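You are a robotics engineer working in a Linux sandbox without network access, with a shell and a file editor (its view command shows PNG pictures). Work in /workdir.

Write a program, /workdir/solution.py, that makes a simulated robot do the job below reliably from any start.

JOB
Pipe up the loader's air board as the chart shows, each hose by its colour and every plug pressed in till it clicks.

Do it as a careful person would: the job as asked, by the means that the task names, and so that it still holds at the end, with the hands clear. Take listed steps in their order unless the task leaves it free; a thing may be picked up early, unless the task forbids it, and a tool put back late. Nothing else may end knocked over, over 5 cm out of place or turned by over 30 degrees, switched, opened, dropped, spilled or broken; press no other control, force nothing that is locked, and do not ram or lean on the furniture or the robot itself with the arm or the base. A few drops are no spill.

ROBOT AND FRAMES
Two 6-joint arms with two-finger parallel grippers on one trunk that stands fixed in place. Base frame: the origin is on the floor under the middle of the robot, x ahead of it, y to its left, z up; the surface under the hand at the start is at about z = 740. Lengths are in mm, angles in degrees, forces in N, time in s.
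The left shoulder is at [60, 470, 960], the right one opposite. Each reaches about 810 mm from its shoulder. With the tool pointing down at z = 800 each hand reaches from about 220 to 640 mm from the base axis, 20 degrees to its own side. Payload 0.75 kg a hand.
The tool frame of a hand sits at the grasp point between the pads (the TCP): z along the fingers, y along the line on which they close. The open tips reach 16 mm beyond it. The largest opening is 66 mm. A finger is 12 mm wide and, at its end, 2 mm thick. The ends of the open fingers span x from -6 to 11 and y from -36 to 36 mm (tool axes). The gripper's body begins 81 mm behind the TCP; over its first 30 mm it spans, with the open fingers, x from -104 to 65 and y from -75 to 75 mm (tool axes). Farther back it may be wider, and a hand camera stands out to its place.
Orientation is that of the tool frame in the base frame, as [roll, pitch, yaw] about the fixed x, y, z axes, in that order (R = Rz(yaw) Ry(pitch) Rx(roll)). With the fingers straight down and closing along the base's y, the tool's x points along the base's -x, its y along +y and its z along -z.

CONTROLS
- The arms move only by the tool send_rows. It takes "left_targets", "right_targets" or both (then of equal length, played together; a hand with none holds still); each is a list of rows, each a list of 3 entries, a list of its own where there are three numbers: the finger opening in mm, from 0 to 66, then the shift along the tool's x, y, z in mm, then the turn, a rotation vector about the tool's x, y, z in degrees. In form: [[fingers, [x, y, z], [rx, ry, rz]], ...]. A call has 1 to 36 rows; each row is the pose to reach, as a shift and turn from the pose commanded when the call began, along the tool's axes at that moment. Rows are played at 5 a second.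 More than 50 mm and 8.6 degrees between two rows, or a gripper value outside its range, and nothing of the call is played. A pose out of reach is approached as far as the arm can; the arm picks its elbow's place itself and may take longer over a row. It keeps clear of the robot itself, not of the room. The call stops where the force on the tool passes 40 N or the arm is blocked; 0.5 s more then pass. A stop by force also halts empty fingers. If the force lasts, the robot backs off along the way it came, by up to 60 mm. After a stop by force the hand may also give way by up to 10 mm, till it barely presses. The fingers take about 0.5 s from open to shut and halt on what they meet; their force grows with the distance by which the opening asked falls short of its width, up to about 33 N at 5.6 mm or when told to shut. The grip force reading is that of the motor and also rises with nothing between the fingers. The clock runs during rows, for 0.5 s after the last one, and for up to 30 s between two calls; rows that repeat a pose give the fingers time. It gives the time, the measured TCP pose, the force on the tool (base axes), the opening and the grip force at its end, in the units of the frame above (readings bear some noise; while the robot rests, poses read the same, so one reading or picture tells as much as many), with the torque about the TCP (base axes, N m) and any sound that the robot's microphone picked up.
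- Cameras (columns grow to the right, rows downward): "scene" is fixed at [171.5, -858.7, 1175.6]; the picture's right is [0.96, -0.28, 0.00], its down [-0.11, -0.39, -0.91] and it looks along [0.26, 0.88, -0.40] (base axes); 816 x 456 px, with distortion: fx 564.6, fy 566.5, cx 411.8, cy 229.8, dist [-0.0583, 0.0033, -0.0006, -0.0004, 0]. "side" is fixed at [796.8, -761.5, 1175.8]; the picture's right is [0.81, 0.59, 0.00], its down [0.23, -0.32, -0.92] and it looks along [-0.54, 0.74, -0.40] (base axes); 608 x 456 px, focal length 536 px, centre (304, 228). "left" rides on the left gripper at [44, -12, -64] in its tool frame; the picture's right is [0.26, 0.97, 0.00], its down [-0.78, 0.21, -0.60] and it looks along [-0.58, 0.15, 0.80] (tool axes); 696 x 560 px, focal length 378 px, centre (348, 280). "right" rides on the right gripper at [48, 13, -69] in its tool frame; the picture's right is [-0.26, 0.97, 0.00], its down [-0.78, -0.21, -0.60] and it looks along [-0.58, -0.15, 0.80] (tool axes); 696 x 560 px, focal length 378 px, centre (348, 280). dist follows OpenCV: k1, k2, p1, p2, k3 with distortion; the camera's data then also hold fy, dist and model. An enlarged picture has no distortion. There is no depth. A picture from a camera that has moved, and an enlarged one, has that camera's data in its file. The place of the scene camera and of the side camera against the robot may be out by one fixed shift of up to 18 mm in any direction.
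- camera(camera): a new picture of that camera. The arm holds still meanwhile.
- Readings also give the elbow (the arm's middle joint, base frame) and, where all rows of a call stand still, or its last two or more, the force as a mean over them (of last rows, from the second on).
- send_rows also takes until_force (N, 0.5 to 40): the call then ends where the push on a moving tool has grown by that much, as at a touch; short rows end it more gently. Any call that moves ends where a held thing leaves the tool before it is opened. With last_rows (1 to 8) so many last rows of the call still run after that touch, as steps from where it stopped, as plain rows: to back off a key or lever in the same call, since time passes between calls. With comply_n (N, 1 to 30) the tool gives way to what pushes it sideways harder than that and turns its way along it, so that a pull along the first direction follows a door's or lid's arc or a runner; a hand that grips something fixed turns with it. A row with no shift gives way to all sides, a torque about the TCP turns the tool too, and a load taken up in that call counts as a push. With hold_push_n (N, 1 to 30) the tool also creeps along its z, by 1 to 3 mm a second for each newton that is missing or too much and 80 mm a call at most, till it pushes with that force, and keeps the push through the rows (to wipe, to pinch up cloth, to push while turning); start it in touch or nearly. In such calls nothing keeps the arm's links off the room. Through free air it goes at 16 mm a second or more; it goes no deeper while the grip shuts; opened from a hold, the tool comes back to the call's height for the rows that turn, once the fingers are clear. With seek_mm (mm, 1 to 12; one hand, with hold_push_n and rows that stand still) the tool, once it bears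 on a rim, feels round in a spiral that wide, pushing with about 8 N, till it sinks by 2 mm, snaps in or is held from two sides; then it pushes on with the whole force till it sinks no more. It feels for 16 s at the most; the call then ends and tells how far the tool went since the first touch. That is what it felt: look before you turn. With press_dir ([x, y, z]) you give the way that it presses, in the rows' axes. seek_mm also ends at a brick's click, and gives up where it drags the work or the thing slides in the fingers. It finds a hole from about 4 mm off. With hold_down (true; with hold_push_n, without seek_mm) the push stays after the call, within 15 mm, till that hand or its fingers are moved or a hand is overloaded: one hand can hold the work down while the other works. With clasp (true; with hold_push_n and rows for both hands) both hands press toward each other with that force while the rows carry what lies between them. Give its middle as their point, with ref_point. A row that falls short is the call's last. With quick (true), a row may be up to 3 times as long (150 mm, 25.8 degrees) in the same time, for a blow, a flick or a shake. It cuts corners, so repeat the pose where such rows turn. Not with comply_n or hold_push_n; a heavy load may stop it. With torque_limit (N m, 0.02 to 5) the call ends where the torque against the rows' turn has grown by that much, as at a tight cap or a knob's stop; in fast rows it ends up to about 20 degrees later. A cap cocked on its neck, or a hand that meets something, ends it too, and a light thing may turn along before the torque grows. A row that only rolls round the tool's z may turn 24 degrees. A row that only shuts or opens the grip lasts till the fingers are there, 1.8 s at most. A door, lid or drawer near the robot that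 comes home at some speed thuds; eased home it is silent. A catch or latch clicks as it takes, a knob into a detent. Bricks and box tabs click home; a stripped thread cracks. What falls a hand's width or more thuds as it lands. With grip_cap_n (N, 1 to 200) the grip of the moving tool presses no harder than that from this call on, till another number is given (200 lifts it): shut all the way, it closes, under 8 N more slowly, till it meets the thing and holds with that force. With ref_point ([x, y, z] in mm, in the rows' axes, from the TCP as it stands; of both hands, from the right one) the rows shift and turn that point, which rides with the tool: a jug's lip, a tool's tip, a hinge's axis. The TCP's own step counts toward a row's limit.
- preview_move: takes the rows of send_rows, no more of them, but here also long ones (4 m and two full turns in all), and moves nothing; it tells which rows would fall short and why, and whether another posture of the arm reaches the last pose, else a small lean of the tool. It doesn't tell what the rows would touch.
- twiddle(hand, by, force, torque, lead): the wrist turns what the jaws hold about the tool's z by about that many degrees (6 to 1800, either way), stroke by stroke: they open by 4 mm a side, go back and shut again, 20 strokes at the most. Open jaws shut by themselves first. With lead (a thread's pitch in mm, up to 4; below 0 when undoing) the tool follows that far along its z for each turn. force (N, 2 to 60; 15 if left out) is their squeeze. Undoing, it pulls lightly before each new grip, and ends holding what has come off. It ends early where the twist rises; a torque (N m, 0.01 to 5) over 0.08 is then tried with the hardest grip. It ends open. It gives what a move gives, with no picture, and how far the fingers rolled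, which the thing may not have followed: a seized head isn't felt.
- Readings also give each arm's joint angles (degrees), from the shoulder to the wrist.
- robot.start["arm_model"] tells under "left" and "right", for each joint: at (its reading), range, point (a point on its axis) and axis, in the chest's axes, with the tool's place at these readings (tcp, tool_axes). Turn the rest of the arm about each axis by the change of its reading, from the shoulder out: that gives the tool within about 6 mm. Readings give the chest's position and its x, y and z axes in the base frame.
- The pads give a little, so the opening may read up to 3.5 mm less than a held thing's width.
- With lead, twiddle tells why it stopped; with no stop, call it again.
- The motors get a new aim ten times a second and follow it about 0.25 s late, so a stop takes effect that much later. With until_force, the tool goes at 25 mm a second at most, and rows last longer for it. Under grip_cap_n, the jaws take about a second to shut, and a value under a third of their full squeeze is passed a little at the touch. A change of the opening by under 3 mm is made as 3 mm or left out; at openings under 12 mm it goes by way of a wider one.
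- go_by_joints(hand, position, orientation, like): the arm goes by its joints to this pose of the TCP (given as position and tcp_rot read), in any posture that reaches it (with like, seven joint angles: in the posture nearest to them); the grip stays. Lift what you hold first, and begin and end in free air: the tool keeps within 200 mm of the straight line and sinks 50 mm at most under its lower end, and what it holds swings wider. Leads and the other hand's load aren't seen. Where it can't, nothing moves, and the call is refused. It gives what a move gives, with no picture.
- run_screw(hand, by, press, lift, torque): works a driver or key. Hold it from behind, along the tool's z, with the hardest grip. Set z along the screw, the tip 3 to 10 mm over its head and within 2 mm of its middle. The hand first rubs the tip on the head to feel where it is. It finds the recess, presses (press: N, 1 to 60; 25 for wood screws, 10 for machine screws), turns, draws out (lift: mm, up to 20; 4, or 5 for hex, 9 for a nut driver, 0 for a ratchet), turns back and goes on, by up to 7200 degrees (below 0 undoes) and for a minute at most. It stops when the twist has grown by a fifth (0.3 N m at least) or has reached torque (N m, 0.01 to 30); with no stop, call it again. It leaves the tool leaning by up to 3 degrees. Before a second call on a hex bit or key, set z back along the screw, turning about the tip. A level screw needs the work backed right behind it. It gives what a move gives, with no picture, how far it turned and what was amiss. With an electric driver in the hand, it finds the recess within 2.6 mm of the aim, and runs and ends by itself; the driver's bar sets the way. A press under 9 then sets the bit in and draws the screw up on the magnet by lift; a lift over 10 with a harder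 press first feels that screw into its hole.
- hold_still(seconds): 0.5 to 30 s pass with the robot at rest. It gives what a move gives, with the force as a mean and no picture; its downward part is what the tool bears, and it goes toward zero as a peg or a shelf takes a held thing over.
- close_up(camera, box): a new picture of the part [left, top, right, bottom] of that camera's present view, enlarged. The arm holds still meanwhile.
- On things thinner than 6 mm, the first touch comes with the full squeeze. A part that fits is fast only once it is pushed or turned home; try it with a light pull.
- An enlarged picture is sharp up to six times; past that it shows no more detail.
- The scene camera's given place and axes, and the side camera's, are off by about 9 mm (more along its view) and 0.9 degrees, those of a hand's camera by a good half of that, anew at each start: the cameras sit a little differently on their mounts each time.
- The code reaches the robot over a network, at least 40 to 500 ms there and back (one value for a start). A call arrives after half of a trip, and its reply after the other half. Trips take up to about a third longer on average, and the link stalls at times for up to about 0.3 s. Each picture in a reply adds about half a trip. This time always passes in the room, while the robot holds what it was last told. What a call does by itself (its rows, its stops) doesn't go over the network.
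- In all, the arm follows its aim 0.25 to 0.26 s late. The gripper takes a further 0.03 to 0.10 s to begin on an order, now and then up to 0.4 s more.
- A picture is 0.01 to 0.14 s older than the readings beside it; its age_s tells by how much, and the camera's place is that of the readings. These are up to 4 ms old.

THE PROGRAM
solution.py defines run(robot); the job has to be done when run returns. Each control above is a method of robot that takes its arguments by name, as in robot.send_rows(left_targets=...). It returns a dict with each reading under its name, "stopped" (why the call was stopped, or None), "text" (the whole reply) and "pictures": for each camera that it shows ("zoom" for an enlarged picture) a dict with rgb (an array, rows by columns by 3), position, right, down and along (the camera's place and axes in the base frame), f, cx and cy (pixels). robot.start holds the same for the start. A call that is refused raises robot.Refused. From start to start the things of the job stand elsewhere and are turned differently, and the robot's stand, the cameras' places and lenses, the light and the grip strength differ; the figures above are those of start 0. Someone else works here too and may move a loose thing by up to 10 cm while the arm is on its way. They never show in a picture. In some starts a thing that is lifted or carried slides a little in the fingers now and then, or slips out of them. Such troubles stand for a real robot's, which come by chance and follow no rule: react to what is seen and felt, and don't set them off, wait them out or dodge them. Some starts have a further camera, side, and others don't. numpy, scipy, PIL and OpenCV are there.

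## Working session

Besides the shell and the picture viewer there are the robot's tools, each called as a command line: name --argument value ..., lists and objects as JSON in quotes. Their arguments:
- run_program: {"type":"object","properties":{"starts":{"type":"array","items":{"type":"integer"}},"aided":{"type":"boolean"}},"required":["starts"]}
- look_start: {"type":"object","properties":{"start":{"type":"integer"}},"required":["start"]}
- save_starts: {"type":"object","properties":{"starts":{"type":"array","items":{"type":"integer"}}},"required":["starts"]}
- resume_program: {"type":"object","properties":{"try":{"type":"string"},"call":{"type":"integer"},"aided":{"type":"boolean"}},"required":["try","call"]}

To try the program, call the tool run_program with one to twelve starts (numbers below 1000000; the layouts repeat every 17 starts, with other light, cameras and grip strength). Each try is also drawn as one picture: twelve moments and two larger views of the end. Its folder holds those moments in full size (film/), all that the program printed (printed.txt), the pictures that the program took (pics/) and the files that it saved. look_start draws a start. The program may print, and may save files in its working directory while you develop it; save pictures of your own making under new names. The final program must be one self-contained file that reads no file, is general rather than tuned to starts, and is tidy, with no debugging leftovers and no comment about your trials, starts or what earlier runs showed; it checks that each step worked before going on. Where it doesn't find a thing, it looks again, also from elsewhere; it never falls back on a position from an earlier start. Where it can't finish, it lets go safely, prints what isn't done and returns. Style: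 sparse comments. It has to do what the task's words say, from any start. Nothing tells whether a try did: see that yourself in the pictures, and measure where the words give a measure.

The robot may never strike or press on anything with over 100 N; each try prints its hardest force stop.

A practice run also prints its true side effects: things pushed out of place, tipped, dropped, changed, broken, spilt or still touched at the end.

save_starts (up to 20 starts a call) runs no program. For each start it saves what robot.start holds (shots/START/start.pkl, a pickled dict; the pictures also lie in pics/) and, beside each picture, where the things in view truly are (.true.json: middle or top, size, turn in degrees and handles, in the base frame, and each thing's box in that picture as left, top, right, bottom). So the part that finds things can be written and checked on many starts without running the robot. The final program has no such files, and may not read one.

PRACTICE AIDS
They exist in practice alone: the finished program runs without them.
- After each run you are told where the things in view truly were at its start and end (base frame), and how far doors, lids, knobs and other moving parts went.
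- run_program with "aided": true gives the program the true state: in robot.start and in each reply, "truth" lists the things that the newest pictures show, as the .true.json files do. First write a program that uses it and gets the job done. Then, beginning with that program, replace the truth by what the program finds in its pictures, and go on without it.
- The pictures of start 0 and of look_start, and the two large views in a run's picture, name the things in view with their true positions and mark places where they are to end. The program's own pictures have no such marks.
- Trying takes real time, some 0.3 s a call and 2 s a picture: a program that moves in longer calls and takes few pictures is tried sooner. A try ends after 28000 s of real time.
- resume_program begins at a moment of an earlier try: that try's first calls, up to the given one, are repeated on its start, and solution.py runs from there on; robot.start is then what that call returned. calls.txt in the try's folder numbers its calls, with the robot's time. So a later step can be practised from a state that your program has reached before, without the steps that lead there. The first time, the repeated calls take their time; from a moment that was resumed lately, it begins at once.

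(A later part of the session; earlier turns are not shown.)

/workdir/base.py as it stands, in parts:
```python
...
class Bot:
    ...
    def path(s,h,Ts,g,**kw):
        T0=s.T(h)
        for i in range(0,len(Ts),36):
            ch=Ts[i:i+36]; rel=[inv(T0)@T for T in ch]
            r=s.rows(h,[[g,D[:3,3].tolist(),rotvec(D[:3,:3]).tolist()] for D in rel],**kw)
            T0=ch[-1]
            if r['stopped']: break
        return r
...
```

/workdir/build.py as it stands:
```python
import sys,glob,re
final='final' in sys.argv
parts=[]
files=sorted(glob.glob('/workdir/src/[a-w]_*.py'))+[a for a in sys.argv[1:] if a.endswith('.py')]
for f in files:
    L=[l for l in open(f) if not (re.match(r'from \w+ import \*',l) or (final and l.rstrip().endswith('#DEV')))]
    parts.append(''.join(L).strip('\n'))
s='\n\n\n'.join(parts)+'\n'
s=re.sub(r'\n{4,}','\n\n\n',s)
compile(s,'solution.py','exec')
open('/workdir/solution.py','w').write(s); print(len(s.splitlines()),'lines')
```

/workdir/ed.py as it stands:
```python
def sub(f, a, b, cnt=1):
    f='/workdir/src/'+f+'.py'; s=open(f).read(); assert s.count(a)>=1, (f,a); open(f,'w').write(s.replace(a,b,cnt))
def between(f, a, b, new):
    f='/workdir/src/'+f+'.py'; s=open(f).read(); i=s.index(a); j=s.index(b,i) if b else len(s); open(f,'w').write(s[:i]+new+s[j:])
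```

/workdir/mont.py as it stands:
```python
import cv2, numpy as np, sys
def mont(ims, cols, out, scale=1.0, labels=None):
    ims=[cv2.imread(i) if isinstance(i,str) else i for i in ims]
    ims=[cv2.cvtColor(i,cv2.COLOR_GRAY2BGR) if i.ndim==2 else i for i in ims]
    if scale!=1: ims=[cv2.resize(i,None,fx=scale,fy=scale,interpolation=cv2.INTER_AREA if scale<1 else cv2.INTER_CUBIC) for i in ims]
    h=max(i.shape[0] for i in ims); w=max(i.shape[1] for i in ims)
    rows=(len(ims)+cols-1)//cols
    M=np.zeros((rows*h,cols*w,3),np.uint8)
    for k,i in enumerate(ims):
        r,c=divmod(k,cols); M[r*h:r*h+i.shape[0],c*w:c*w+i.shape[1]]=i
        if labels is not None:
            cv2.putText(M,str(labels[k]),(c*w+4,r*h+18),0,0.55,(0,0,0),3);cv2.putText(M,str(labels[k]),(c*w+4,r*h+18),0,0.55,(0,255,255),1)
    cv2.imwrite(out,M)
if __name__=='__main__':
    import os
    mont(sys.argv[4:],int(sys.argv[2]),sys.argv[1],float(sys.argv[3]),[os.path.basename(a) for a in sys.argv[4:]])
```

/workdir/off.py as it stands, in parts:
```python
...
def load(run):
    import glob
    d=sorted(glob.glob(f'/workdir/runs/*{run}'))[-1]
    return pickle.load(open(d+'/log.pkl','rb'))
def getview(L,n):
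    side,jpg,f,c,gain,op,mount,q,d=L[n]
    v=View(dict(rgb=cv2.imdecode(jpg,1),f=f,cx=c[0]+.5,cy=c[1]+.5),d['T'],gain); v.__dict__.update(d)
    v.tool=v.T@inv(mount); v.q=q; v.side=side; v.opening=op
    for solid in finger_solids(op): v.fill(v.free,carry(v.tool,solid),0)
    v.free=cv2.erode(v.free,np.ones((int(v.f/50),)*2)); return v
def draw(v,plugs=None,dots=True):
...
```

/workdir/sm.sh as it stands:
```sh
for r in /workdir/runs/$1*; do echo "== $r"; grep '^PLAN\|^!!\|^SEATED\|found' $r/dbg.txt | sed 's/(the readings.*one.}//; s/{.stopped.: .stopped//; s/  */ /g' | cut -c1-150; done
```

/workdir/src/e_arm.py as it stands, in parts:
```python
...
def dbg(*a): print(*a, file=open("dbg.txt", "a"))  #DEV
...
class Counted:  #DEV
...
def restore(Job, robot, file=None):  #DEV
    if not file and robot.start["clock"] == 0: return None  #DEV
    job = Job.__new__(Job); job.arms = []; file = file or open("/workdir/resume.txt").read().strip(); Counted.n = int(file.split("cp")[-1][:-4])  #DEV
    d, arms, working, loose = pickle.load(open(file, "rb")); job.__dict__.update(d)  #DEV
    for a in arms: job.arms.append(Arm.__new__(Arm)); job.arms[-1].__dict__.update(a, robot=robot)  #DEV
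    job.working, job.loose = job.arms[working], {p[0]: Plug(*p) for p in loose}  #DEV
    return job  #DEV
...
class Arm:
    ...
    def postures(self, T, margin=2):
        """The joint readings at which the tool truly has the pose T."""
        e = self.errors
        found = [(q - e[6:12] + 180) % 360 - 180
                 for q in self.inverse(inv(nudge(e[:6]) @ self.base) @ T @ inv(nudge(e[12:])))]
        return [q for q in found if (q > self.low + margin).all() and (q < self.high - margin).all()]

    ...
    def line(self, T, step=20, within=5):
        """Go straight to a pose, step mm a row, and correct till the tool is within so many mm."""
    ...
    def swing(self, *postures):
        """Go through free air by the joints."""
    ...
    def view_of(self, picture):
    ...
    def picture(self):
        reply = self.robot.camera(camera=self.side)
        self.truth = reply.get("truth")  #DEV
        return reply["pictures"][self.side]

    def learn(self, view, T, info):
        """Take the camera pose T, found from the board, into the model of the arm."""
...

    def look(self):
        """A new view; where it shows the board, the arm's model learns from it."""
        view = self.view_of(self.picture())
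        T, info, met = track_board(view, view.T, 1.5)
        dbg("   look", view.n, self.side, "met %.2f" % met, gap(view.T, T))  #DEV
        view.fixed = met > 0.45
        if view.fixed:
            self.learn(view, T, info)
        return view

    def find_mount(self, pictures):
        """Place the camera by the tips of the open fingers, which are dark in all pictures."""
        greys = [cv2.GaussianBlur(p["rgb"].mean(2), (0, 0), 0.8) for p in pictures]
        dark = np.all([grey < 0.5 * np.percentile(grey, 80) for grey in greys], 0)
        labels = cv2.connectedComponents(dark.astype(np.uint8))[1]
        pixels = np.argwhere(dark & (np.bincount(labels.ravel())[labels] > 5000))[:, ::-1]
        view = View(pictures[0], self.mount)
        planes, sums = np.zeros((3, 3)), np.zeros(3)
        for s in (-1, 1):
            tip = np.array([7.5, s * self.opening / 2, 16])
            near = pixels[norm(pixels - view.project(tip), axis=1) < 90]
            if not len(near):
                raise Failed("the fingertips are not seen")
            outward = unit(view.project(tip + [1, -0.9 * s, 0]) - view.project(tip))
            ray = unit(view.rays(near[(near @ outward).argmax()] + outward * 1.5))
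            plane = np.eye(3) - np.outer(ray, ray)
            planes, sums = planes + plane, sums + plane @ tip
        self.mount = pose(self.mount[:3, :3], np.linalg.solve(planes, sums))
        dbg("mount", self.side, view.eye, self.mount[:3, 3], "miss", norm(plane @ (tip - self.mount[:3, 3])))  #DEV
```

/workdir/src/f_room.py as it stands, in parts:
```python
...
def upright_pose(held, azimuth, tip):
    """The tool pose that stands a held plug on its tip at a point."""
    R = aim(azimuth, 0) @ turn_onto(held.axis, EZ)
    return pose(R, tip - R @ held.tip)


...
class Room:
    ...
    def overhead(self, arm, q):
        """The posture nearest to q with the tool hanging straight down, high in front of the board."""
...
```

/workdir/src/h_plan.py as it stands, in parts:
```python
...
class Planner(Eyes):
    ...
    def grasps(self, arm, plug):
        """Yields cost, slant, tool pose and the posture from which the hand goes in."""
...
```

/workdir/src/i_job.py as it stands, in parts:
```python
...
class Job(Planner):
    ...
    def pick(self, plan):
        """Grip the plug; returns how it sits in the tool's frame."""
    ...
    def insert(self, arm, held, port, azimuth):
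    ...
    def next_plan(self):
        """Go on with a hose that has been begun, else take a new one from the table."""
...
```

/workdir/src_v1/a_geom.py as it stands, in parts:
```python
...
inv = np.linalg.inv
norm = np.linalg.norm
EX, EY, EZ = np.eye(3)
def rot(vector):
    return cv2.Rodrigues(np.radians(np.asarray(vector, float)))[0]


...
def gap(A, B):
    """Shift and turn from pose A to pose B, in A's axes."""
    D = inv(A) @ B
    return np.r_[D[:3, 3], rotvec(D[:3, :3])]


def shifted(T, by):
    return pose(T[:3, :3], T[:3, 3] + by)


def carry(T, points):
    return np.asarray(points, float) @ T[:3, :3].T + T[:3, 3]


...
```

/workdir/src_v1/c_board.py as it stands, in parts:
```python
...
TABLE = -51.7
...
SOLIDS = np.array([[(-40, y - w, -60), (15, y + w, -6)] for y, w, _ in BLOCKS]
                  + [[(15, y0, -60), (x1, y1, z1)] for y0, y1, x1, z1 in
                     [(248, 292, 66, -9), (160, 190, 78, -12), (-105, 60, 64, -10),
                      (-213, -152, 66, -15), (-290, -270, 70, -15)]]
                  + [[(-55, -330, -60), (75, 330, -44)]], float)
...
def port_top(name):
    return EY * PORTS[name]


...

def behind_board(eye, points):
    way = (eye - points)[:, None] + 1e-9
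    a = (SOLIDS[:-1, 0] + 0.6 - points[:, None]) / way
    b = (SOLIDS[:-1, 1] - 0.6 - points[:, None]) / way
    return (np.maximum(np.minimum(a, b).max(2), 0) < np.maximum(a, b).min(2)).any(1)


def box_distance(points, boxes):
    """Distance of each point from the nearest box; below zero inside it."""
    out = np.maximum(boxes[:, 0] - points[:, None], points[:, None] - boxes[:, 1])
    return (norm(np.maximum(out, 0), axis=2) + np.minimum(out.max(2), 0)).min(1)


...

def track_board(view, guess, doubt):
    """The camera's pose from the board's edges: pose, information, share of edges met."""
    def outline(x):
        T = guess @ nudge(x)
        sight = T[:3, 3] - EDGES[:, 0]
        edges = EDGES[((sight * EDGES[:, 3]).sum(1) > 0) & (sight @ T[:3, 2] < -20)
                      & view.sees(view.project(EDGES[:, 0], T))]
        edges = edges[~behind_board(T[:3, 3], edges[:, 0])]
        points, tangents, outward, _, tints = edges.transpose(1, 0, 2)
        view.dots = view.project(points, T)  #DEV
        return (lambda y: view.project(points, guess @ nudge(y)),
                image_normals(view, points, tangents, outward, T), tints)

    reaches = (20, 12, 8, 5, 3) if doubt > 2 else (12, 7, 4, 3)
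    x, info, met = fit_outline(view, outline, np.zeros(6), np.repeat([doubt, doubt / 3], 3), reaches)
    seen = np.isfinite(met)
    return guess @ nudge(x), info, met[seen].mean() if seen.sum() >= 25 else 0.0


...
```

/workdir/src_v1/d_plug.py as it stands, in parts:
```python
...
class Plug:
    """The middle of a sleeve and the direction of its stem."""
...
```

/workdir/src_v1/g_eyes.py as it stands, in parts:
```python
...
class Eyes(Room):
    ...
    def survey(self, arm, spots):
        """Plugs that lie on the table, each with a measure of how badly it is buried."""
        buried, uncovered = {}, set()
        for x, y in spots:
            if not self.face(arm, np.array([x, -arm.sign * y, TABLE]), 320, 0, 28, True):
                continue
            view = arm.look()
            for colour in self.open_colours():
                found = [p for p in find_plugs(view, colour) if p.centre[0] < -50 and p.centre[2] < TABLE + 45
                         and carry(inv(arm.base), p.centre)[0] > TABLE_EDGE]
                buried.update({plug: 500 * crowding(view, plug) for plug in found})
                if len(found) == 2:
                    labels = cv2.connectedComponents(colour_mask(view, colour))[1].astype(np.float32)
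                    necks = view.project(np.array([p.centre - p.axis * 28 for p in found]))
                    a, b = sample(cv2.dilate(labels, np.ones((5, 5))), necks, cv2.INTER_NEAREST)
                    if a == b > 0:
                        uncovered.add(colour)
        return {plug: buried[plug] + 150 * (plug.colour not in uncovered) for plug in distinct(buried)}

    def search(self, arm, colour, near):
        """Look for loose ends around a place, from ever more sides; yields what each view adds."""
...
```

View /workdir/runs/020_start3/film.png

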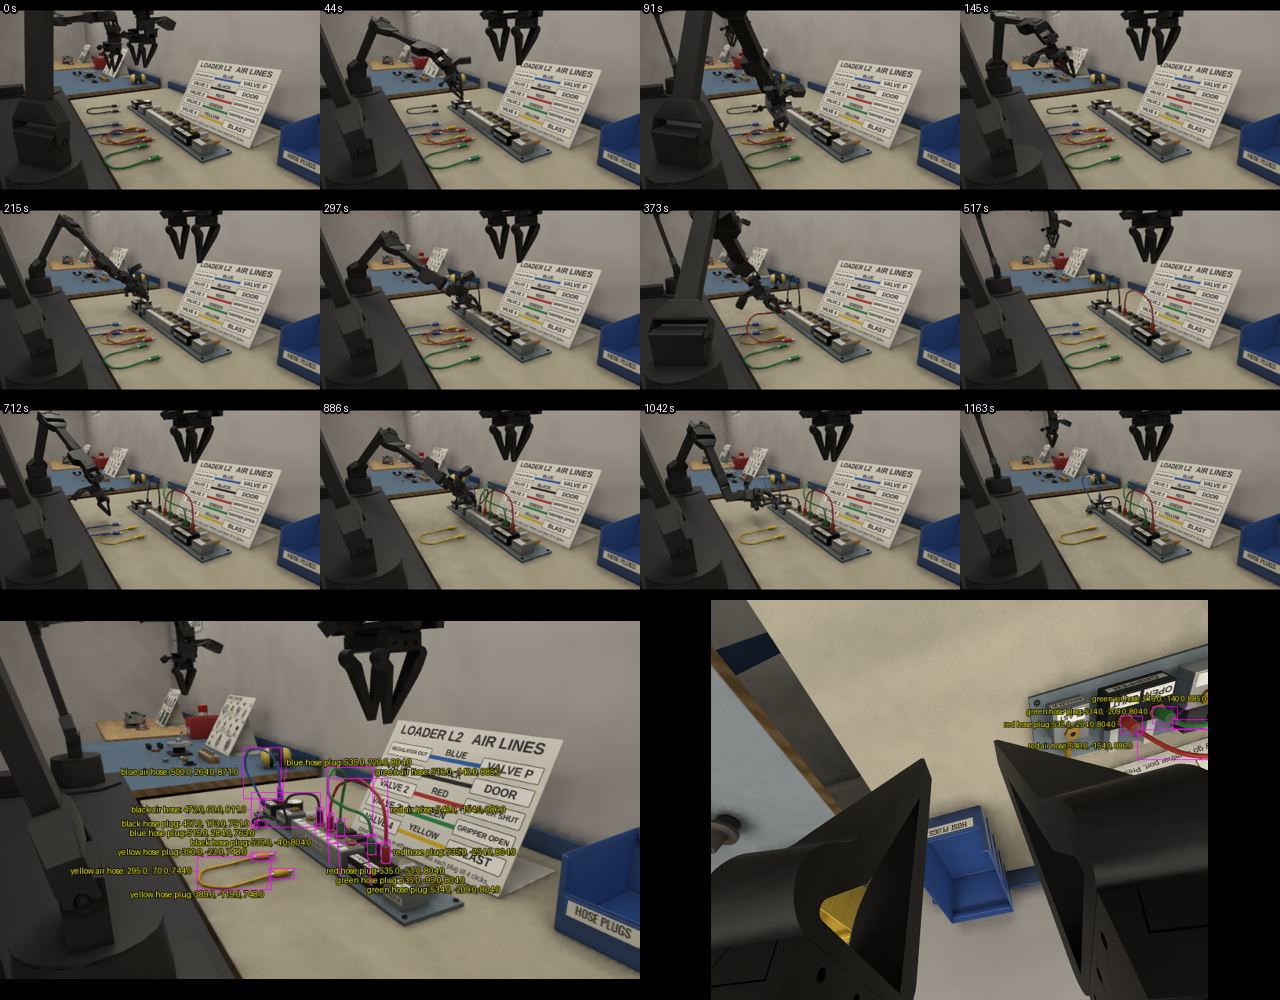

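```bash
cd /workdir && awk '/^PLAN left <black \[-136/{p=1} p&&/SEATED/{exit} p' runs/020_start3/dbg.txt | grep 'press\|reply\|tip' | sed 's/  */ /g' | tail -5; awk '/retry insertion/{n++} n>=1&&/does not click/{exit} n>=1' runs/020_start3/dbg.txt | grep 'press 32\|reply\|retry' | sed 's/  */ /g'; grep -n -A14 'does not click' runs/020_start3/dbg.txt | grep look | head -3;  python3 off.py 020_start3 111 112 115 120 126 160 175 180
```

```text
 press 14 [ 0.6 0.5 18.5] [ 4.2 -2.6 17.4]
 press 19 [ 0.5 0.8 18.2] [ 7.3 -4.7 18.6]
 press 23 [-0.2 0.6 17.7] [ 2.5 -2.7 24. ]
 reply 237.0 {'heard': 'snap'} [ 5. -3.5 24.5]
 press 26 [-0.7 1.2 13.8] [ 5. -3.5 24.5]
!! retry insertion
!! retry insertion
!! retry insertion
!! retry insertion
709-   look 159 left met 0.49 [-0.   0.3 -0.1  0.   0.   0. ]
715-   look 160 left met 0.58 [-0.2  0.1  0.  -0.  -0.   0. ]
```

View /workdir/tmp/a.png

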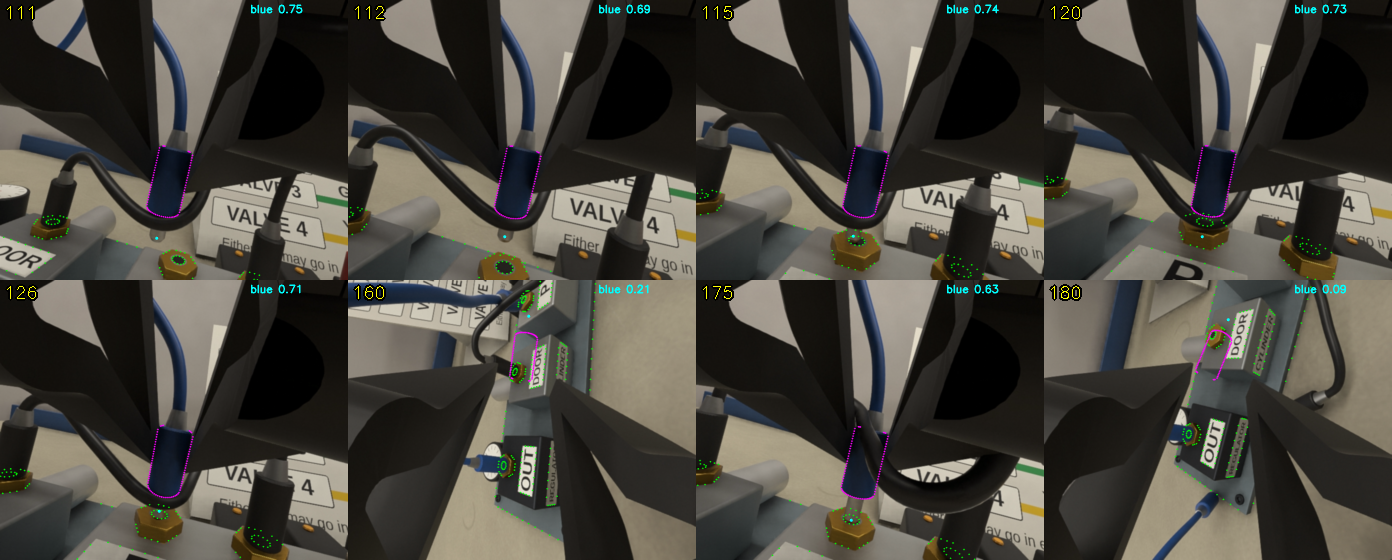

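```bash
cd /workdir && cat > fl.sh <<'EOF'
for r in /workdir/runs/$1*; do echo "== $r"; grep '^PLAN\|^!!\|found\|sight\|^checkp' $r/dbg.txt | sed 's/  */ /g;s/\[ /[/g' | sed 's/> <.*//' | cut -c1-150 | uniq | grep -B${2:-3} '^!!'; done
EOF
sh fl.sh 020_start4; sh fl.sh 020_start5; sh fl.sh 020_start2 | head -8; sh sm.sh 020_start2 | grep -A16 'PLAN right <red' | uniq | cut -c1-140
```

```text
== /workdir/runs/020_start4
 sight 59 <red [-70.3 -165.8 -25.3] [22 -9 -97] 0.81
 sight 60 <red [-70.1 -165.5 -25.2] [24 -7 -97] 0.73
 sight 61 <red [-70.4 -165.5 -25.2] [24 -6 -97] 0.79
!! FAILED there is no way to port 2
--
 sight 79 <black [-122.5 259.4 -44.5] [89 46 0] 0.92
 sight 80 <black [-122.9 259.2 -44.3] [88 47 0] 0.94
 sight 81 <black [-122.7 258.5 -44.1] [89 46 1] 0.91
!! stop stopped in row 5 (left hand): the held thing left the tool; the commanded pose is now the measured one
!! FAILED a move was stopped
--
 sight 84 <black [-122.2 263.8 -44.1] [87 49 1] 0.95
 sight 85 <black [-122. 263.9 -44. ] [87 49 1] 0.93
 sight 86 <black [-121.5 262.7 -44.1] [88 47 1] 0.91
!! renew command
--
 sight 108 <blue [-172. 89.8 -44.6] [49 -87 0] 0.89
 sight 109 <blue [-171.9 89.7 -44.1] [49 -87 0] 0.91
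 sight 110 <blue [-171.5 89.6 -44. ] [49 -87 -1] 0.88
!! stop stopped in row 8 (left hand): the held thing left the tool; the commanded pose is now the measured one
!! FAILED a move was stopped
--
 sight 113 <blue [-102.7 113.2 -44.5] [29 -96 -1] 0.91
 sight 114 <blue [-102.6 113.2 -44.3] [30 -96 1] 0.87
 sight 115 <blue [-101.6 113.7 -44.2] [31 -95 -1] 0.85
!! renew command
== /workdir/runs/020_start5
 found [<black [-3.5 174.7 14.6] [17 2 -99] 0.80>, <black [-80.2 120.9 -24.9] [6 7 -100] 0.75>]
PLAN right <black [-80.2 120.9 -24.9] [6 7 -100] 0.75> cost 4 slant 55 port 1 az 10 [83.2 20.5 -51.5] [63.1 51.3 79.5 -90.3 41.3 123.4]
 sight 85 <black [-79.9 120.9 -25. ] [20 9 -98] 0.82
!! FAILED there is no room to grip the black plug
== /workdir/runs/020_start2
checkpoint 46
PLAN right <blue [-188.8 221.6 -40.4] [96 28 -9] 0.93> cost 24 slant 63 port P az 40 [28.3 36.8 -88.6] [65.4 41.3 81.9 -14.2 31.5 -114.5]
 sight 17 <blue [-187.4 223.2 -44. ] [97 24 -1] 0.91
!! FAILED there is no room to grip the blue plug
--
 found [<red [-0.7 -203.3 14.5] [-4 16 -99] 0.56>]
 found [<red [-12. -126.4 -15.7] [5 -5 -100] 0.89>]
PLAN right <red [-155.2 8. -44.3] [ 99 -14 1] 0.94> cost 24 slant 63 port SHUT az 40 [ 45.8 -6.5 -88.6] [ 61. 28.5 108.2 -43.5 42.1 -77.7]
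SEATED SHUT
 found [<red [ -14.9 -126.5 -16.7] [ 4 -24 -97] 0.79>, <red [ -3.4 -204.2 14.6] [ 20 -6 -98] 0.76>]
 found [<red [ -15.1 -127.4 -16.1] [-55 -52 -65] 0.68>]
 found [<red [ -12.5 -126.2 -18.5] [-11 -27 -96] 0.81>, <red [ -4.5 -204.7 14.5] [-54 9 -84] 0.55>]
 found []
 found [<red [ -0.3 -204.1 8.3] [ 4 -10 -99] 0.62>]
 found [<red [ -13.2 -125.9 -15.8] [ 8 -11 -99] 0.87>]
 found []
PLAN right <yellow [-142. 49.2 -44.2] [ 96 -27 -1] 0.78> cost 24 slant 63 port BLAST az 40 [ 43. -12. -89.5] [ 62.2 36.4 92.1 -36.2 52.3 -78
SEATED BLAST
 found [<red [ -14.5 -126.5 -17. ] [ 5 -24 -97] 0.82>, <red [ -3.1 -204.3 14.6] [ 11 -2 -99] 0.66>]
```

```bash
cd /workdir && cat > loose.py <<'EOF'
import glob,re,sys,numpy as np
PORTS = {"OUT": 270, "DOOR": 175, "P": 90, "1": 45, "2": 0, "3": -45, "4": -90,"OPEN": -160, "SHUT": -205, "BLAST": -280}
for d in sorted(sum([glob.glob(f'runs/{a}*') for a in sys.argv[1:]],[])):
    L=[l for l in open(d+'/dbg.txt') if l.startswith(('PLAN','SEATED','   found'))]
    out=[]
    for a,b,c in zip(L,L[1:],L[2:]):
        if a.startswith('PLAN') and b.startswith('SEATED') and 'found' in c:
            col=a.split('<')[1].split()[0]; sl,port,az=re.search(r'slant (\d+) port (\w+) az (\S+)',a).groups()
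            for m in re.findall('<'+col+r' \[([^\]]*)\]',c):
                p=np.array(m.split(),float)-[0,PORTS[port],0]
                if np.hypot(*p[:2])>25: out.append('%s s%s a%s:%d,r%d'%(port,sl,az,np.degrees(np.arctan2(-p[0],abs(p[1]))),np.hypot(*p[:2]))); break
    print(d[5:],' | '.join(out))
EOF
python3 loose.py 018 020; grep -n 'PLAN right <red\|SEATED SHUT' runs/020_start2/dbg.txt; awk '/^PLAN right <red/{p=1} p&&/SEATED/{exit} p' runs/020_start2/dbg.txt | grep 'sight\|swing' | sed 's/  */ /g' | head -9
```

```text
018_start1 DOOR s55 a-40:47,r78 | BLAST s55 a40:62,r73 | OUT s63 a-40:53,r79 | SHUT s55 a40:48,r85 | OPEN s63 a20:46,r79
018_start9 OUT s55 a-40:47,r82 | DOOR s55 a-40:47,r78 | 4 s63 a-40:55,r78 | SHUT s55 a40:64,r73 | OPEN s63 a20:38,r80
020_start2 OUT s63 a-40:37,r80 | OPEN s55 a40:52,r79 | SHUT s63 a40:10,r79
020_start3 DOOR s55 a-40:51,r75 | SHUT s55 a40:53,r75 | 3 s63 a40:53,r77 | OUT s72 a35:46,r80
020_start4 BLAST s55 a40:48,r84 | SHUT s63 a40:61,r83 | DOOR s63 a-40:45,r79 | OUT s55 a35:53,r90 | OPEN s55 a20:37,r79
020_start5 BLAST s63 a40:54,r78 | OPEN s55 a35:52,r79 | DOOR s55 a-50:55,r96 | SHUT s63 a40:49,r79 | OUT s55 a35:53,r88
320:PLAN right <red [-155.2    8.   -44.3] [ 99 -14   1] 0.94> cost 24 slant 63 port SHUT az 40 [ 45.8  -6.5 -88.6] [ 61.   28.5 108.2 -43.5  42.1 -77.7]
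383:SEATED SHUT
 swing right [ 61. 28.5 108.2 -43.5 42.1 -77.7] [-0.1 0. -0. -0.5 0.2 0.5]
 sight 77 <red [-155.2 8. -44.4] [ 99 -13 2] 0.86> <red [ 1.9 -1.2 61.9] [89 -2 45] 0.86>
 sight 78 <red [-155.2 8.1 -44.2] [ 99 -13 -2] 0.91> <red [ 4. -0.2 32.4] [87 0 49] 0.91>
 sight 79 <red [-155.1 8. -44.3] [ 99 -13 0] 0.85> <red [ 2.7 1. 12.4] [90 0 45] 0.85>
 sight 80 <red [-155.5 8.4 -44.4] [ 99 -13 -1] 0.88> <red [ 3.5 -0.1 11.7] [89 0 45] 0.88>
 swing right [ 47. 18.8 77.5 -0.9 84.7 -124.2] [ 0.4 1. -0.3 -0.1 -0. 0.3]
 swing right [ 19.8 -4.1 107.8 -0.9 77.6 -19. ] [ 0. -0.2 0.3 0.4 -0.5 -0.2]
 swing right [ -0.8 2.4 137. -72.2 -38.1 45.8] [ 0.2 -0.2 -0.1 0.4 0.5 0. ]
 sight 81 <red [ -31. -206.4 52.1] [ -6 -5 -100] 0.90> <red [ 3.5 -0.2 11.9] [93 0 38] 0.90>
```

```bash
cd /workdir && sed -n 383,400p runs/020_start2/dbg.txt | grep look | cut -c1-30; python3 off.py 020_start2 81 87 89
```

```text
   look 90 right met 0.67 [ 0.
   look 91 right met 0.72 [ 0.
   look 92 right met 0.72 [-0.
   look 93 right met 0.73 [ 0.
```

View /workdir/tmp/a.png

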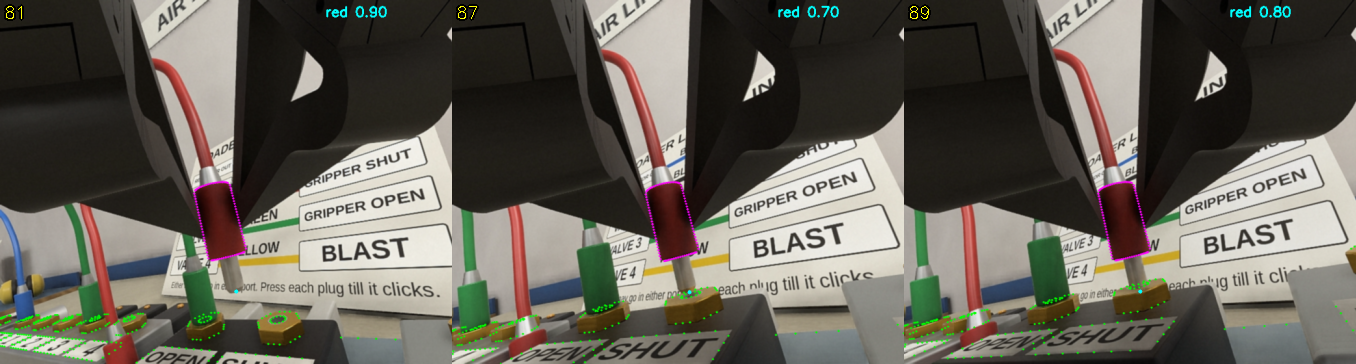

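```bash
cd /workdir && sed -n 280,320p runs/020_start2/dbg.txt | grep checkp; cat > src/x_w.py <<'EOF'
def run(robot):
    robot = Counted(robot)
    job = restore(Job, robot)
    plan = job.next_plan()
    arm, port, azimuth = plan.arm, plan.port, plan.azimuth
    print(plan.plug, port, azimuth)
    held = job.pick(plan)
    q = min(arm.postures(upright_pose(held, azimuth, port_top(port) + [-70, 0, 110])), key=strain)
    arm.line(shifted(arm.tool, EZ * 90), 12, 10)
    ims = []
    def snap(n):
        for _ in range(n): ims.append(robot.camera(camera="scene")["pictures"]["scene"]["rgb"][:420, 280:700, ::-1])
    arm.swing(job.overhead(arm, arm.q), job.overhead(arm, q))
    snap(1)
    arm.swing(q)
    snap(5)
    robot.hold_still(seconds=3)
    snap(1)
    arm.line(upright_pose(held, azimuth, port_top(port) + [-30, 0, 25]), 12, 10)
    snap(1)
    cv2.imwrite("w.png", cv2.resize(np.vstack([np.hstack(ims[:4]), np.hstack(ims[4:])]), None, fx=.8, fy=.8, interpolation=3))
EOF
python3 build.py src/x_w.py; N=$(sed -n 1,320p runs/020_start2/dbg.txt | grep checkp | tail -1 | cut -d' ' -f2); echo /workdir/runs/020_start2/cp$N.pkl | tee resume.txt
```

```text
checkpoint 236
1394 lines
/workdir/runs/020_start2/cp236.pkl
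```

resume_program --try "020_start2" --call 236

```text
start 2: the program ran to its end; ended at 608 s after 45 calls; force stops 0; side effects: ab red two is still touched; picture: runs/021_start2/film.png
truly, at the start (base frame, mm): blue air hose middle [270.0, 5.0, 744.0]; blue hose plug middle [350.0, 74.0, 747.0], turned -76.0 degrees; blue hose plug middle [373.0, -19.0, 747.0], turned -76.0 degrees; black air hose middle [321.0, 151.0, 744.0]; black hose plug middle [395.0, 226.0, 747.0], turned -72.0 degrees; black hose plug middle [425.0, 135.0, 747.0], turned -72.0 degrees; red air hose middle [281.0, -176.0, 746.0]; red hose plug middle [382.0, -142.0, 748.0], turned -97.0 degrees; red hose plug middle [366.0, -236.0, 747.0], turned -97.0 degrees; green air hose middle [308.0, -323.0, 744.0]; green hose plug middle [411.0, -299.0, 747.0], turned -103.0 degrees; green hose plug middle [389.0, -392.0, 747.0], turned -103.0 degrees; yellow air hose middle [291.0, -123.0, 744.0]; yellow hose plug middle [396.0, -101.0, 747.0], turned -105.0 degrees; yellow hose plug middle [369.0, -194.0, 747.0], turned -104.0 degrees
truly, at the end (base frame, mm): blue air hose middle [537.0, 29.0, 891.0]; blue hose plug middle [534.0, -59.0, 804.0], turned 71.0 degrees; blue hose plug middle [535.0, 120.0, 804.0], turned 66.0 degrees; black air hose middle [321.0, 151.0, 744.0]; black hose plug middle [395.0, 226.0, 747.0], turned -72.0 degrees; black hose plug middle [425.0, 135.0, 747.0], turned -72.0 degrees; red air hose middle [484.0, -291.0, 887.0]; red hose plug middle [505.0, -352.0, 843.0], turned 119.0 degrees; red hose plug middle [474.0, -297.0, 764.0], turned 116.0 degrees; green air hose middle [536.0, -251.0, 897.0]; green hose plug middle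 [535.0, -310.0, 804.0], turned 141.0 degrees; green hose plug middle [534.0, -195.0, 804.0], turned 118.0 degrees; yellow air hose middle [291.0, -123.0, 744.0]; yellow hose plug middle [396.0, -101.0, 747.0], turned -105.0 degrees; yellow hose plug middle [369.0, -194.0, 747.0], turned -105.0 degrees; hose chart middle [780.0, -268.0, 873.0], turned -103.0 degrees
<red [-155.2    7.9  -44.3] [ 99 -14   1] 0.94> SHUT 40
```

View /workdir/runs/021_start2/w.png

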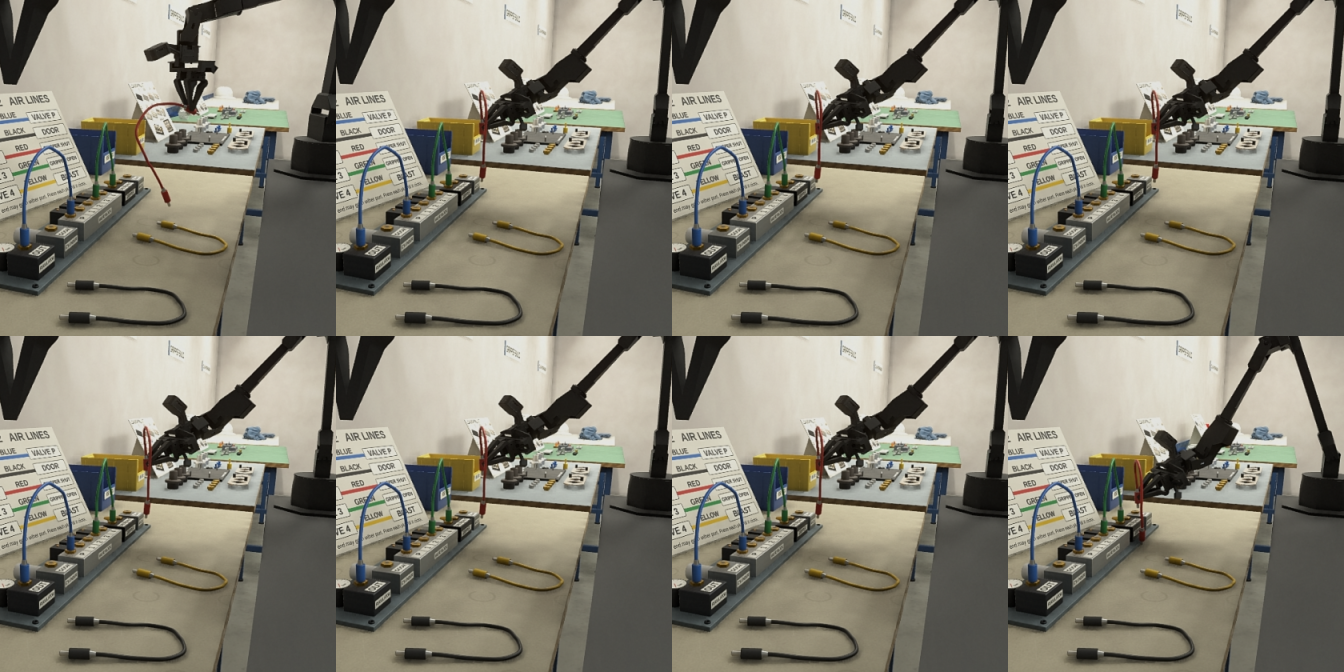

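```bash
cd /workdir && rm src/x_w.py; awk '/does not click/{p=1} p' runs/020_start3/dbg.txt | grep 'look\|sight' | sed 's/  */ /g;s/> <.*//' | cut -c1-62 | awk '/look/{printf "\n%s %s",$2,$5;next}{printf " %s",$0}' | head -24; python3 off.py 020_start3 159 164 165 166 167 168 169 179
```

```text
159 0.49
160 0.58  sight 160 <blue [-57.9 193.5 35.5] [-20 -97 13] 0.21
161 0.59
162 0.54
163 0.51
164 0.58
165 0.45  sight 165 <blue [-25.8 125.3 24.6] [ 20 -14 -97] 0.12
166 0.52
167 0.46  sight 167 <blue [-58.1 124.3 4.4] [ 23 -54 -81] 0.63
168 0.49  sight 168 <blue [-55.2 123.5 0.6] [ 25 -54 -80] 0.66
169 0.45  sight 169 <blue [-50.4 123.5 -0.1] [ 29 -56 -78] 0.61
170 0.43  sight 170 <blue [-51.4 123. -1.4] [ 27 -51 -82] 0.68
171 0.49  sight 171 <blue [-32.3 94.5 47.4] [ 0 0 -100] 0.70
172 0.41  sight 172 <blue [-2.7 86.4 39. ] [ -1 0 -100] 0.67
173 0.36  sight 173 <blue [-0.7 88.3 33.4] [ -1 -1 -100] 0.62
174 0.32  sight 174 <blue [-1.5 89.3 28.9] [ -2 -3 -100] 0.63
175 0.31  sight 175 <blue [-1. 90.3 27.7] [ -2 -2 -100] 0.63
176 0.32  sight 176 <blue [ 1.4 89.9 28.8] [ -2 -2 -100] 0.63
177 0.25  sight 177 <blue [-0.3 90.2 26.3] [ -2 -2 -100] 0.65
178 0.28  sight 178 <blue [ 1.1 91. 25.2] [ -2 -3 -100] 0.64
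179 0.49
180 0.69  sight 180 <blue [-42.9 206.7 29.1] [ 0 -98 -18] 0.09
```

View /workdir/tmp/a.png

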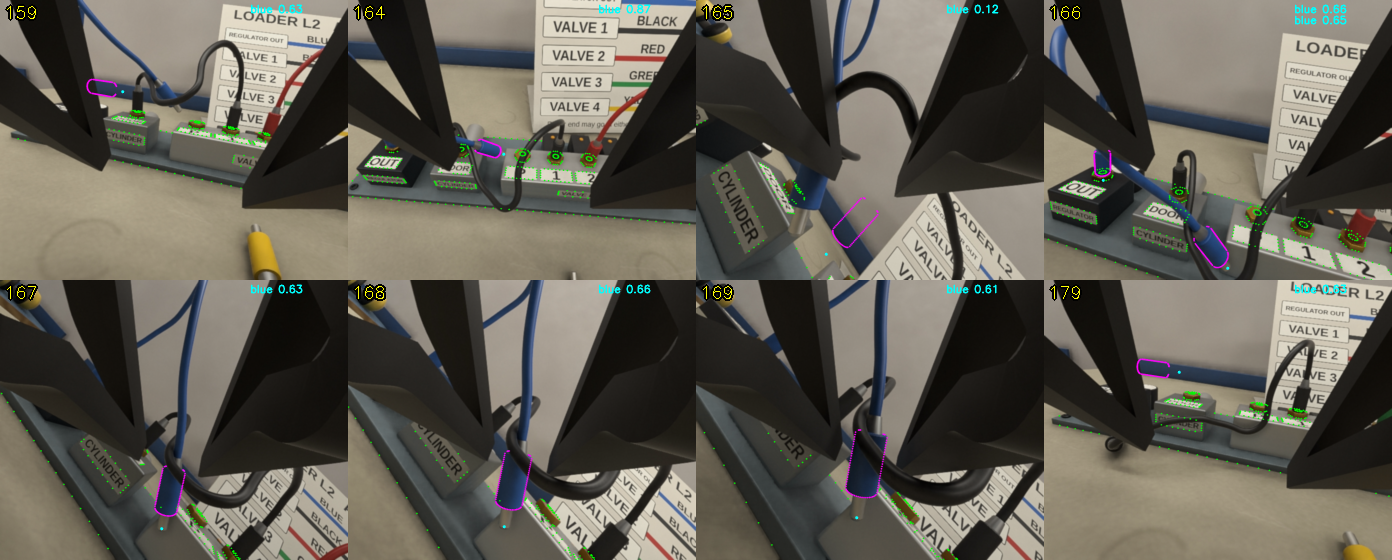

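```bash
cd /workdir && for r in runs/018* runs/020*; do grep '^   look' $r/dbg.txt | awk '{print $5}' | sort -n | awk -v r=$r '{a[NR]=$1; if($1<=0.45)n++} END{print r, NR, "low:",n+0, a[int(NR*.05)+1], a[int(NR*.25)], a[int(NR*.5)]}'; done; for r in runs/018* runs/020*; do awk '/^PLAN/{n=0} /^   tip/{n++} /^SEATED/{printf "%d ",n} END{print ""}' $r/dbg.txt; done
```

```text
runs/018_start1 121 low: 64 0.00 0.35 0.45
runs/018_start9 138 low: 69 0.00 0.39 0.45
runs/020_start2 193 low: 72 0.00 0.40 0.54
runs/020_start3 167 low: 80 0.00 0.26 0.46
runs/020_start4 151 low: 60 0.00 0.39 0.49
runs/020_start5 142 low: 46 0.00 0.41 0.51
5 5 6 6 4 5 4 6 5 5 
7 4 7 4 7 4 13 5 5 7 
6 4 6 6 8 4 6 8 5 
7 4 4 5 6 6 4 
6 6 6 4 3 7 4 6 5 5 
6 4 5 9 4 9 6 7 6 5 
```

```bash
cd /workdir && for r in runs/018* runs/020*; do awk '/^   look/{m=$5;n=$2} /^PLAN/{f=0} /^   tip/{if(!f++)a=m; b=m; k=n} /^SEATED/{printf "%s(%s):%d-%d ",$2,k,a*100,b*100} END{print ""}' $r/dbg.txt; done
```

```text
DOOR(26):47-40 1(37):56-50 BLAST(51):50-42 4(63):56-45 OUT(75):38-40 P(86):53-46 SHUT(98):43-44 2(110):47-37 OPEN(123):28-33 3(134):36-30 
OUT(28):45-40 P(38):56-47 DOOR(53):44-38 1(63):43-40 4(78):41-42 BLAST(92):52-52 SHUT(114):51-45 2(125):43-43 OPEN(138):33-41 3(151):39-28 
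OUT(31):37-31 P(41):60-49 OPEN(58):59-52 3(70):60-54 SHUT(89):28-41 BLAST(113):36-39 4(137):43-38 DOOR(168):42-39 1(183):42-42 
DOOR(28):60-46 1(38):57-49 SHUT(53):55-46 2(64):60-54 3(81):52-45 OPEN(93):55-53 OUT(105):65-49 
BLAST(27):56-49 4(39):63-52 SHUT(56):43-43 2(71):53-48 DOOR(90):37-31 1(103):51-44 OUT(120):69-54 P(132):52-47 OPEN(153):38-40 3(164):37-35 
BLAST(27):45-47 4(37):57-50 OPEN(53):50-48 3(68):47-45 DOOR(83):50-45 1(100):56-51 SHUT(117):27-44 2(130):32-32 OUT(144):59-53 P(155):37-41 
```

```bash
cd /workdir && cat > tmp/t.py <<'EOF'
import sys; sys.path.insert(0,'/workdir')
from off import *
ims=[]
for run,ns in (('018_start1',[123,134]),('018_start9',[151]),('020_start4',[90])):
    L=load(run)
    for n in ns: ims.append(draw(getview(L,n)))
mont(ims,2,'/workdir/tmp/a.png',.85,['']*4)
EOF
python3 build.py; python3 tmp/t.py
```

```text
1371 lines
```

View /workdir/tmp/a.png

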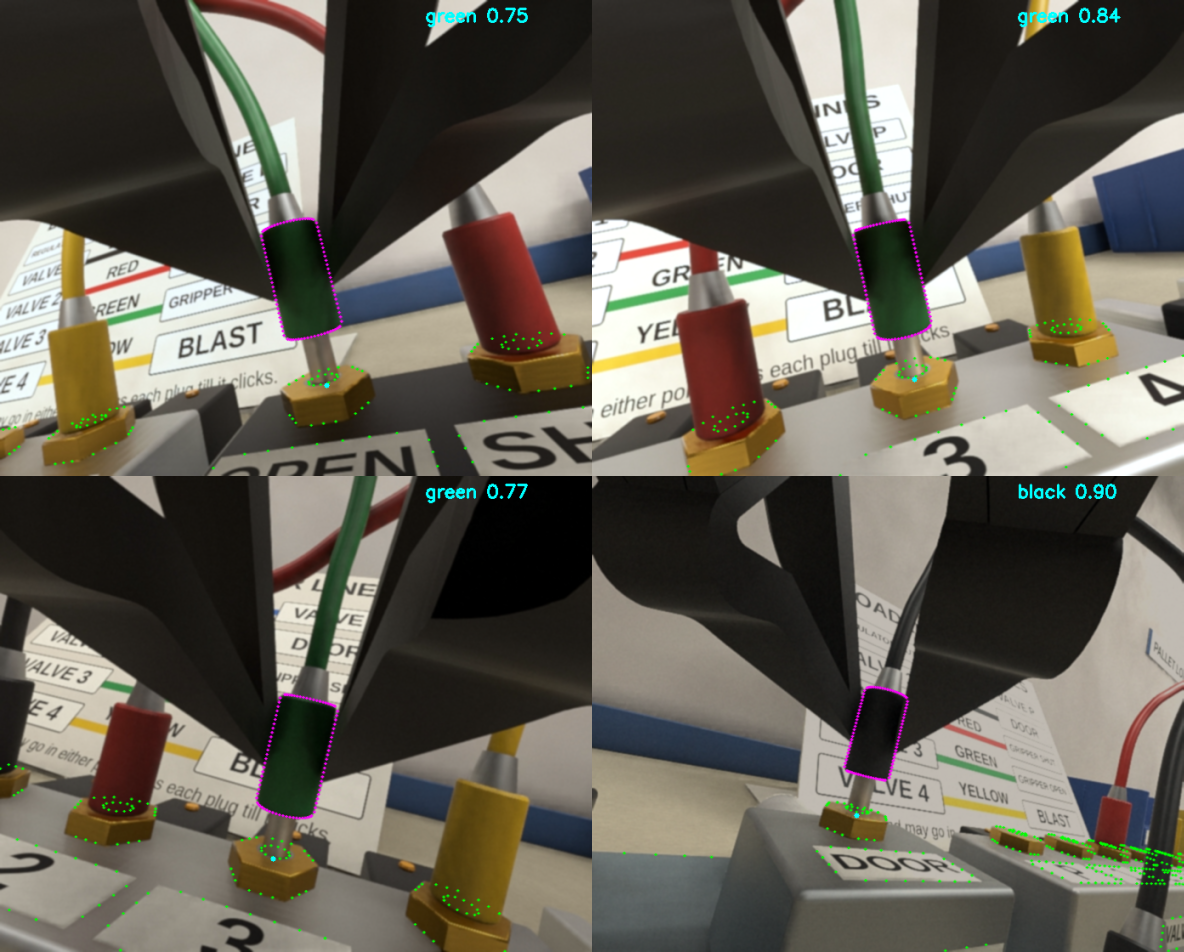

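```bash
cd /workdir && python3 - <<'EOF'
from ed import *
f='c_board'
between(f,'def behind_board','def box_distance','''def behind_board(eye, points, taken=()):
    """Which points are hidden by the blocks, or by plugs in the ports that are taken."""
    plugs = [port_top(port) + [(-7.5, -7.5, -0.5), (7.5, 7.5, 35)] for port in taken]
    boxes = np.array([*SOLIDS[:-1], *plugs])
    way = (eye - points)[:, None] + 1e-9
    a = (boxes[:, 0] + 0.6 - points[:, None]) / way
    b = (boxes[:, 1] - 0.6 - points[:, None]) / way
    return (np.maximum(np.minimum(a, b).max(2), 0) < np.maximum(a, b).min(2)).any(1)


''')
sub(f,'def track_board(view, guess, doubt):','def track_board(view, guess, doubt, taken=()):')
sub(f,'''        edges = edges[~behind_board(T[:3, 3], edges[:, 0])]
''','''        far = norm(T[:3, 3] - edges[:, 0], axis=1)
        edges = edges[~behind_board(T[:3, 3], edges[:, 0], taken) & (far < 3 * far.min(initial=1000))]
''')
f='e_arm'
between(f,'    def look(self)','    def find_mount','''    def look(self, taken):
        """A new view; where it shows the board, the arm's model learns from it."""
        view = self.view_of(self.picture())
        T, info, met = track_board(view, view.T, 1.5, taken)
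        dbg("   look", view.n, self.side, "met %.2f" % met, gap(view.T, T))  #DEV
        if met > (0.33 if norm(gap(view.T, T)) < 1.5 else 0.45):
            self.learn(view, T, info)
        return view

''')
sub('g_eyes','arm.look()','arm.look(self.seated)',9)
EOF
python3 build.py; cat > tmp/t.py <<'EOF'
import sys,re; sys.path.insert(0,'/workdir')
from off import *
for run in ('018_start9','020_start4','020_start5'):
    L=load(run); taken=[]; out=[]
    for l in open(f'/workdir/runs/{run}/dbg.txt'):
        if l.startswith('   look'): n=int(l.split()[1])
        if l.startswith('SEATED'):
            v=getview(L,n); T,info,met=track_board(v,v.T,1.5,taken); port=l.split()[1]
            out.append('%s %d %.1f/%.1f'%(port,met*100,norm(gap(v.T,T)),norm(carry(T@inv(v.T),port_top(port))-port_top(port)))); taken.append(port)
    print(' | '.join(out))
EOF
python3 tmp/t.py
```

```text
1374 lines
OUT 51 0.3/0.3 | P 48 0.0/0.0 | DOOR 51 0.2/0.2 | 1 48 0.3/0.2 | 4 46 0.2/0.3 | BLAST 54 0.4/0.1 | SHUT 69 0.2/0.2 | 2 57 0.6/0.1 | OPEN 53 0.6/0.1 | 3 41 0.2/0.2
BLAST 57 0.1/0.0 | 4 52 0.1/0.0 | SHUT 59 0.3/0.4 | 2 52 0.2/0.0 | DOOR 42 0.2/0.3 | 1 49 0.4/0.4 | OUT 53 0.3/0.1 | P 56 0.2/0.1 | OPEN 55 0.6/0.3 | 3 47 0.5/0.3
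BLAST 52 0.1/0.1 | 4 50 0.0/0.0 | OPEN 58 0.3/0.1 | 3 52 0.7/0.4 | DOOR 60 0.4/0.4 | 1 51 0.3/0.0 | SHUT 67 0.4/0.4 | 2 49 0.5/0.2 | OUT 52 0.5/0.2 | P 56 0.6/0.4
```

```bash
cd /workdir && cat > tmp/t.py <<'EOF'
import sys,re,glob; sys.path.insert(0,'/workdir')
from off import *
job=restore(Job,None,sorted(glob.glob('/workdir/runs/020_start5/cp??.pkl'))[0])
print(job.arms[0].base[:3,3])
for x in (-75,-110,-200,-300):
    row=[]
    for y in (300,150,0,-150,-300):
        s=''
        for a in range(0,360,45):
            p=Plug('red',np.array([x,y,TABLE+7.5]),rot(EZ*a)@EX)
            ok=[next(job.grasps(arm,p),None) is not None for arm in job.arms]
            s+='.LRB'[ok[0]+2*ok[1]]
        row.append(s)
    print(x,' '.join(row))
EOF
time python3 tmp/t.py
```

```text
[-577.2   92.3 -791.7]
-75 LL.....L LB.....L RR.....R RR.....R RR.....R
-110 LLLLLLLL LBR..LLL RRRR...B RRRRRRRR RRRRRRRR
-200 LLLLLLLL BBBRLLLL BRRRRRBB RRRRRRRR RRRRRRRR
-300 ..LLLLL. ..BBBLL. ..RRRBB. ..RRRRR. ..RRRRR.
real	0m7.079s
user	0m7.187s
sys	0m0.044s
```

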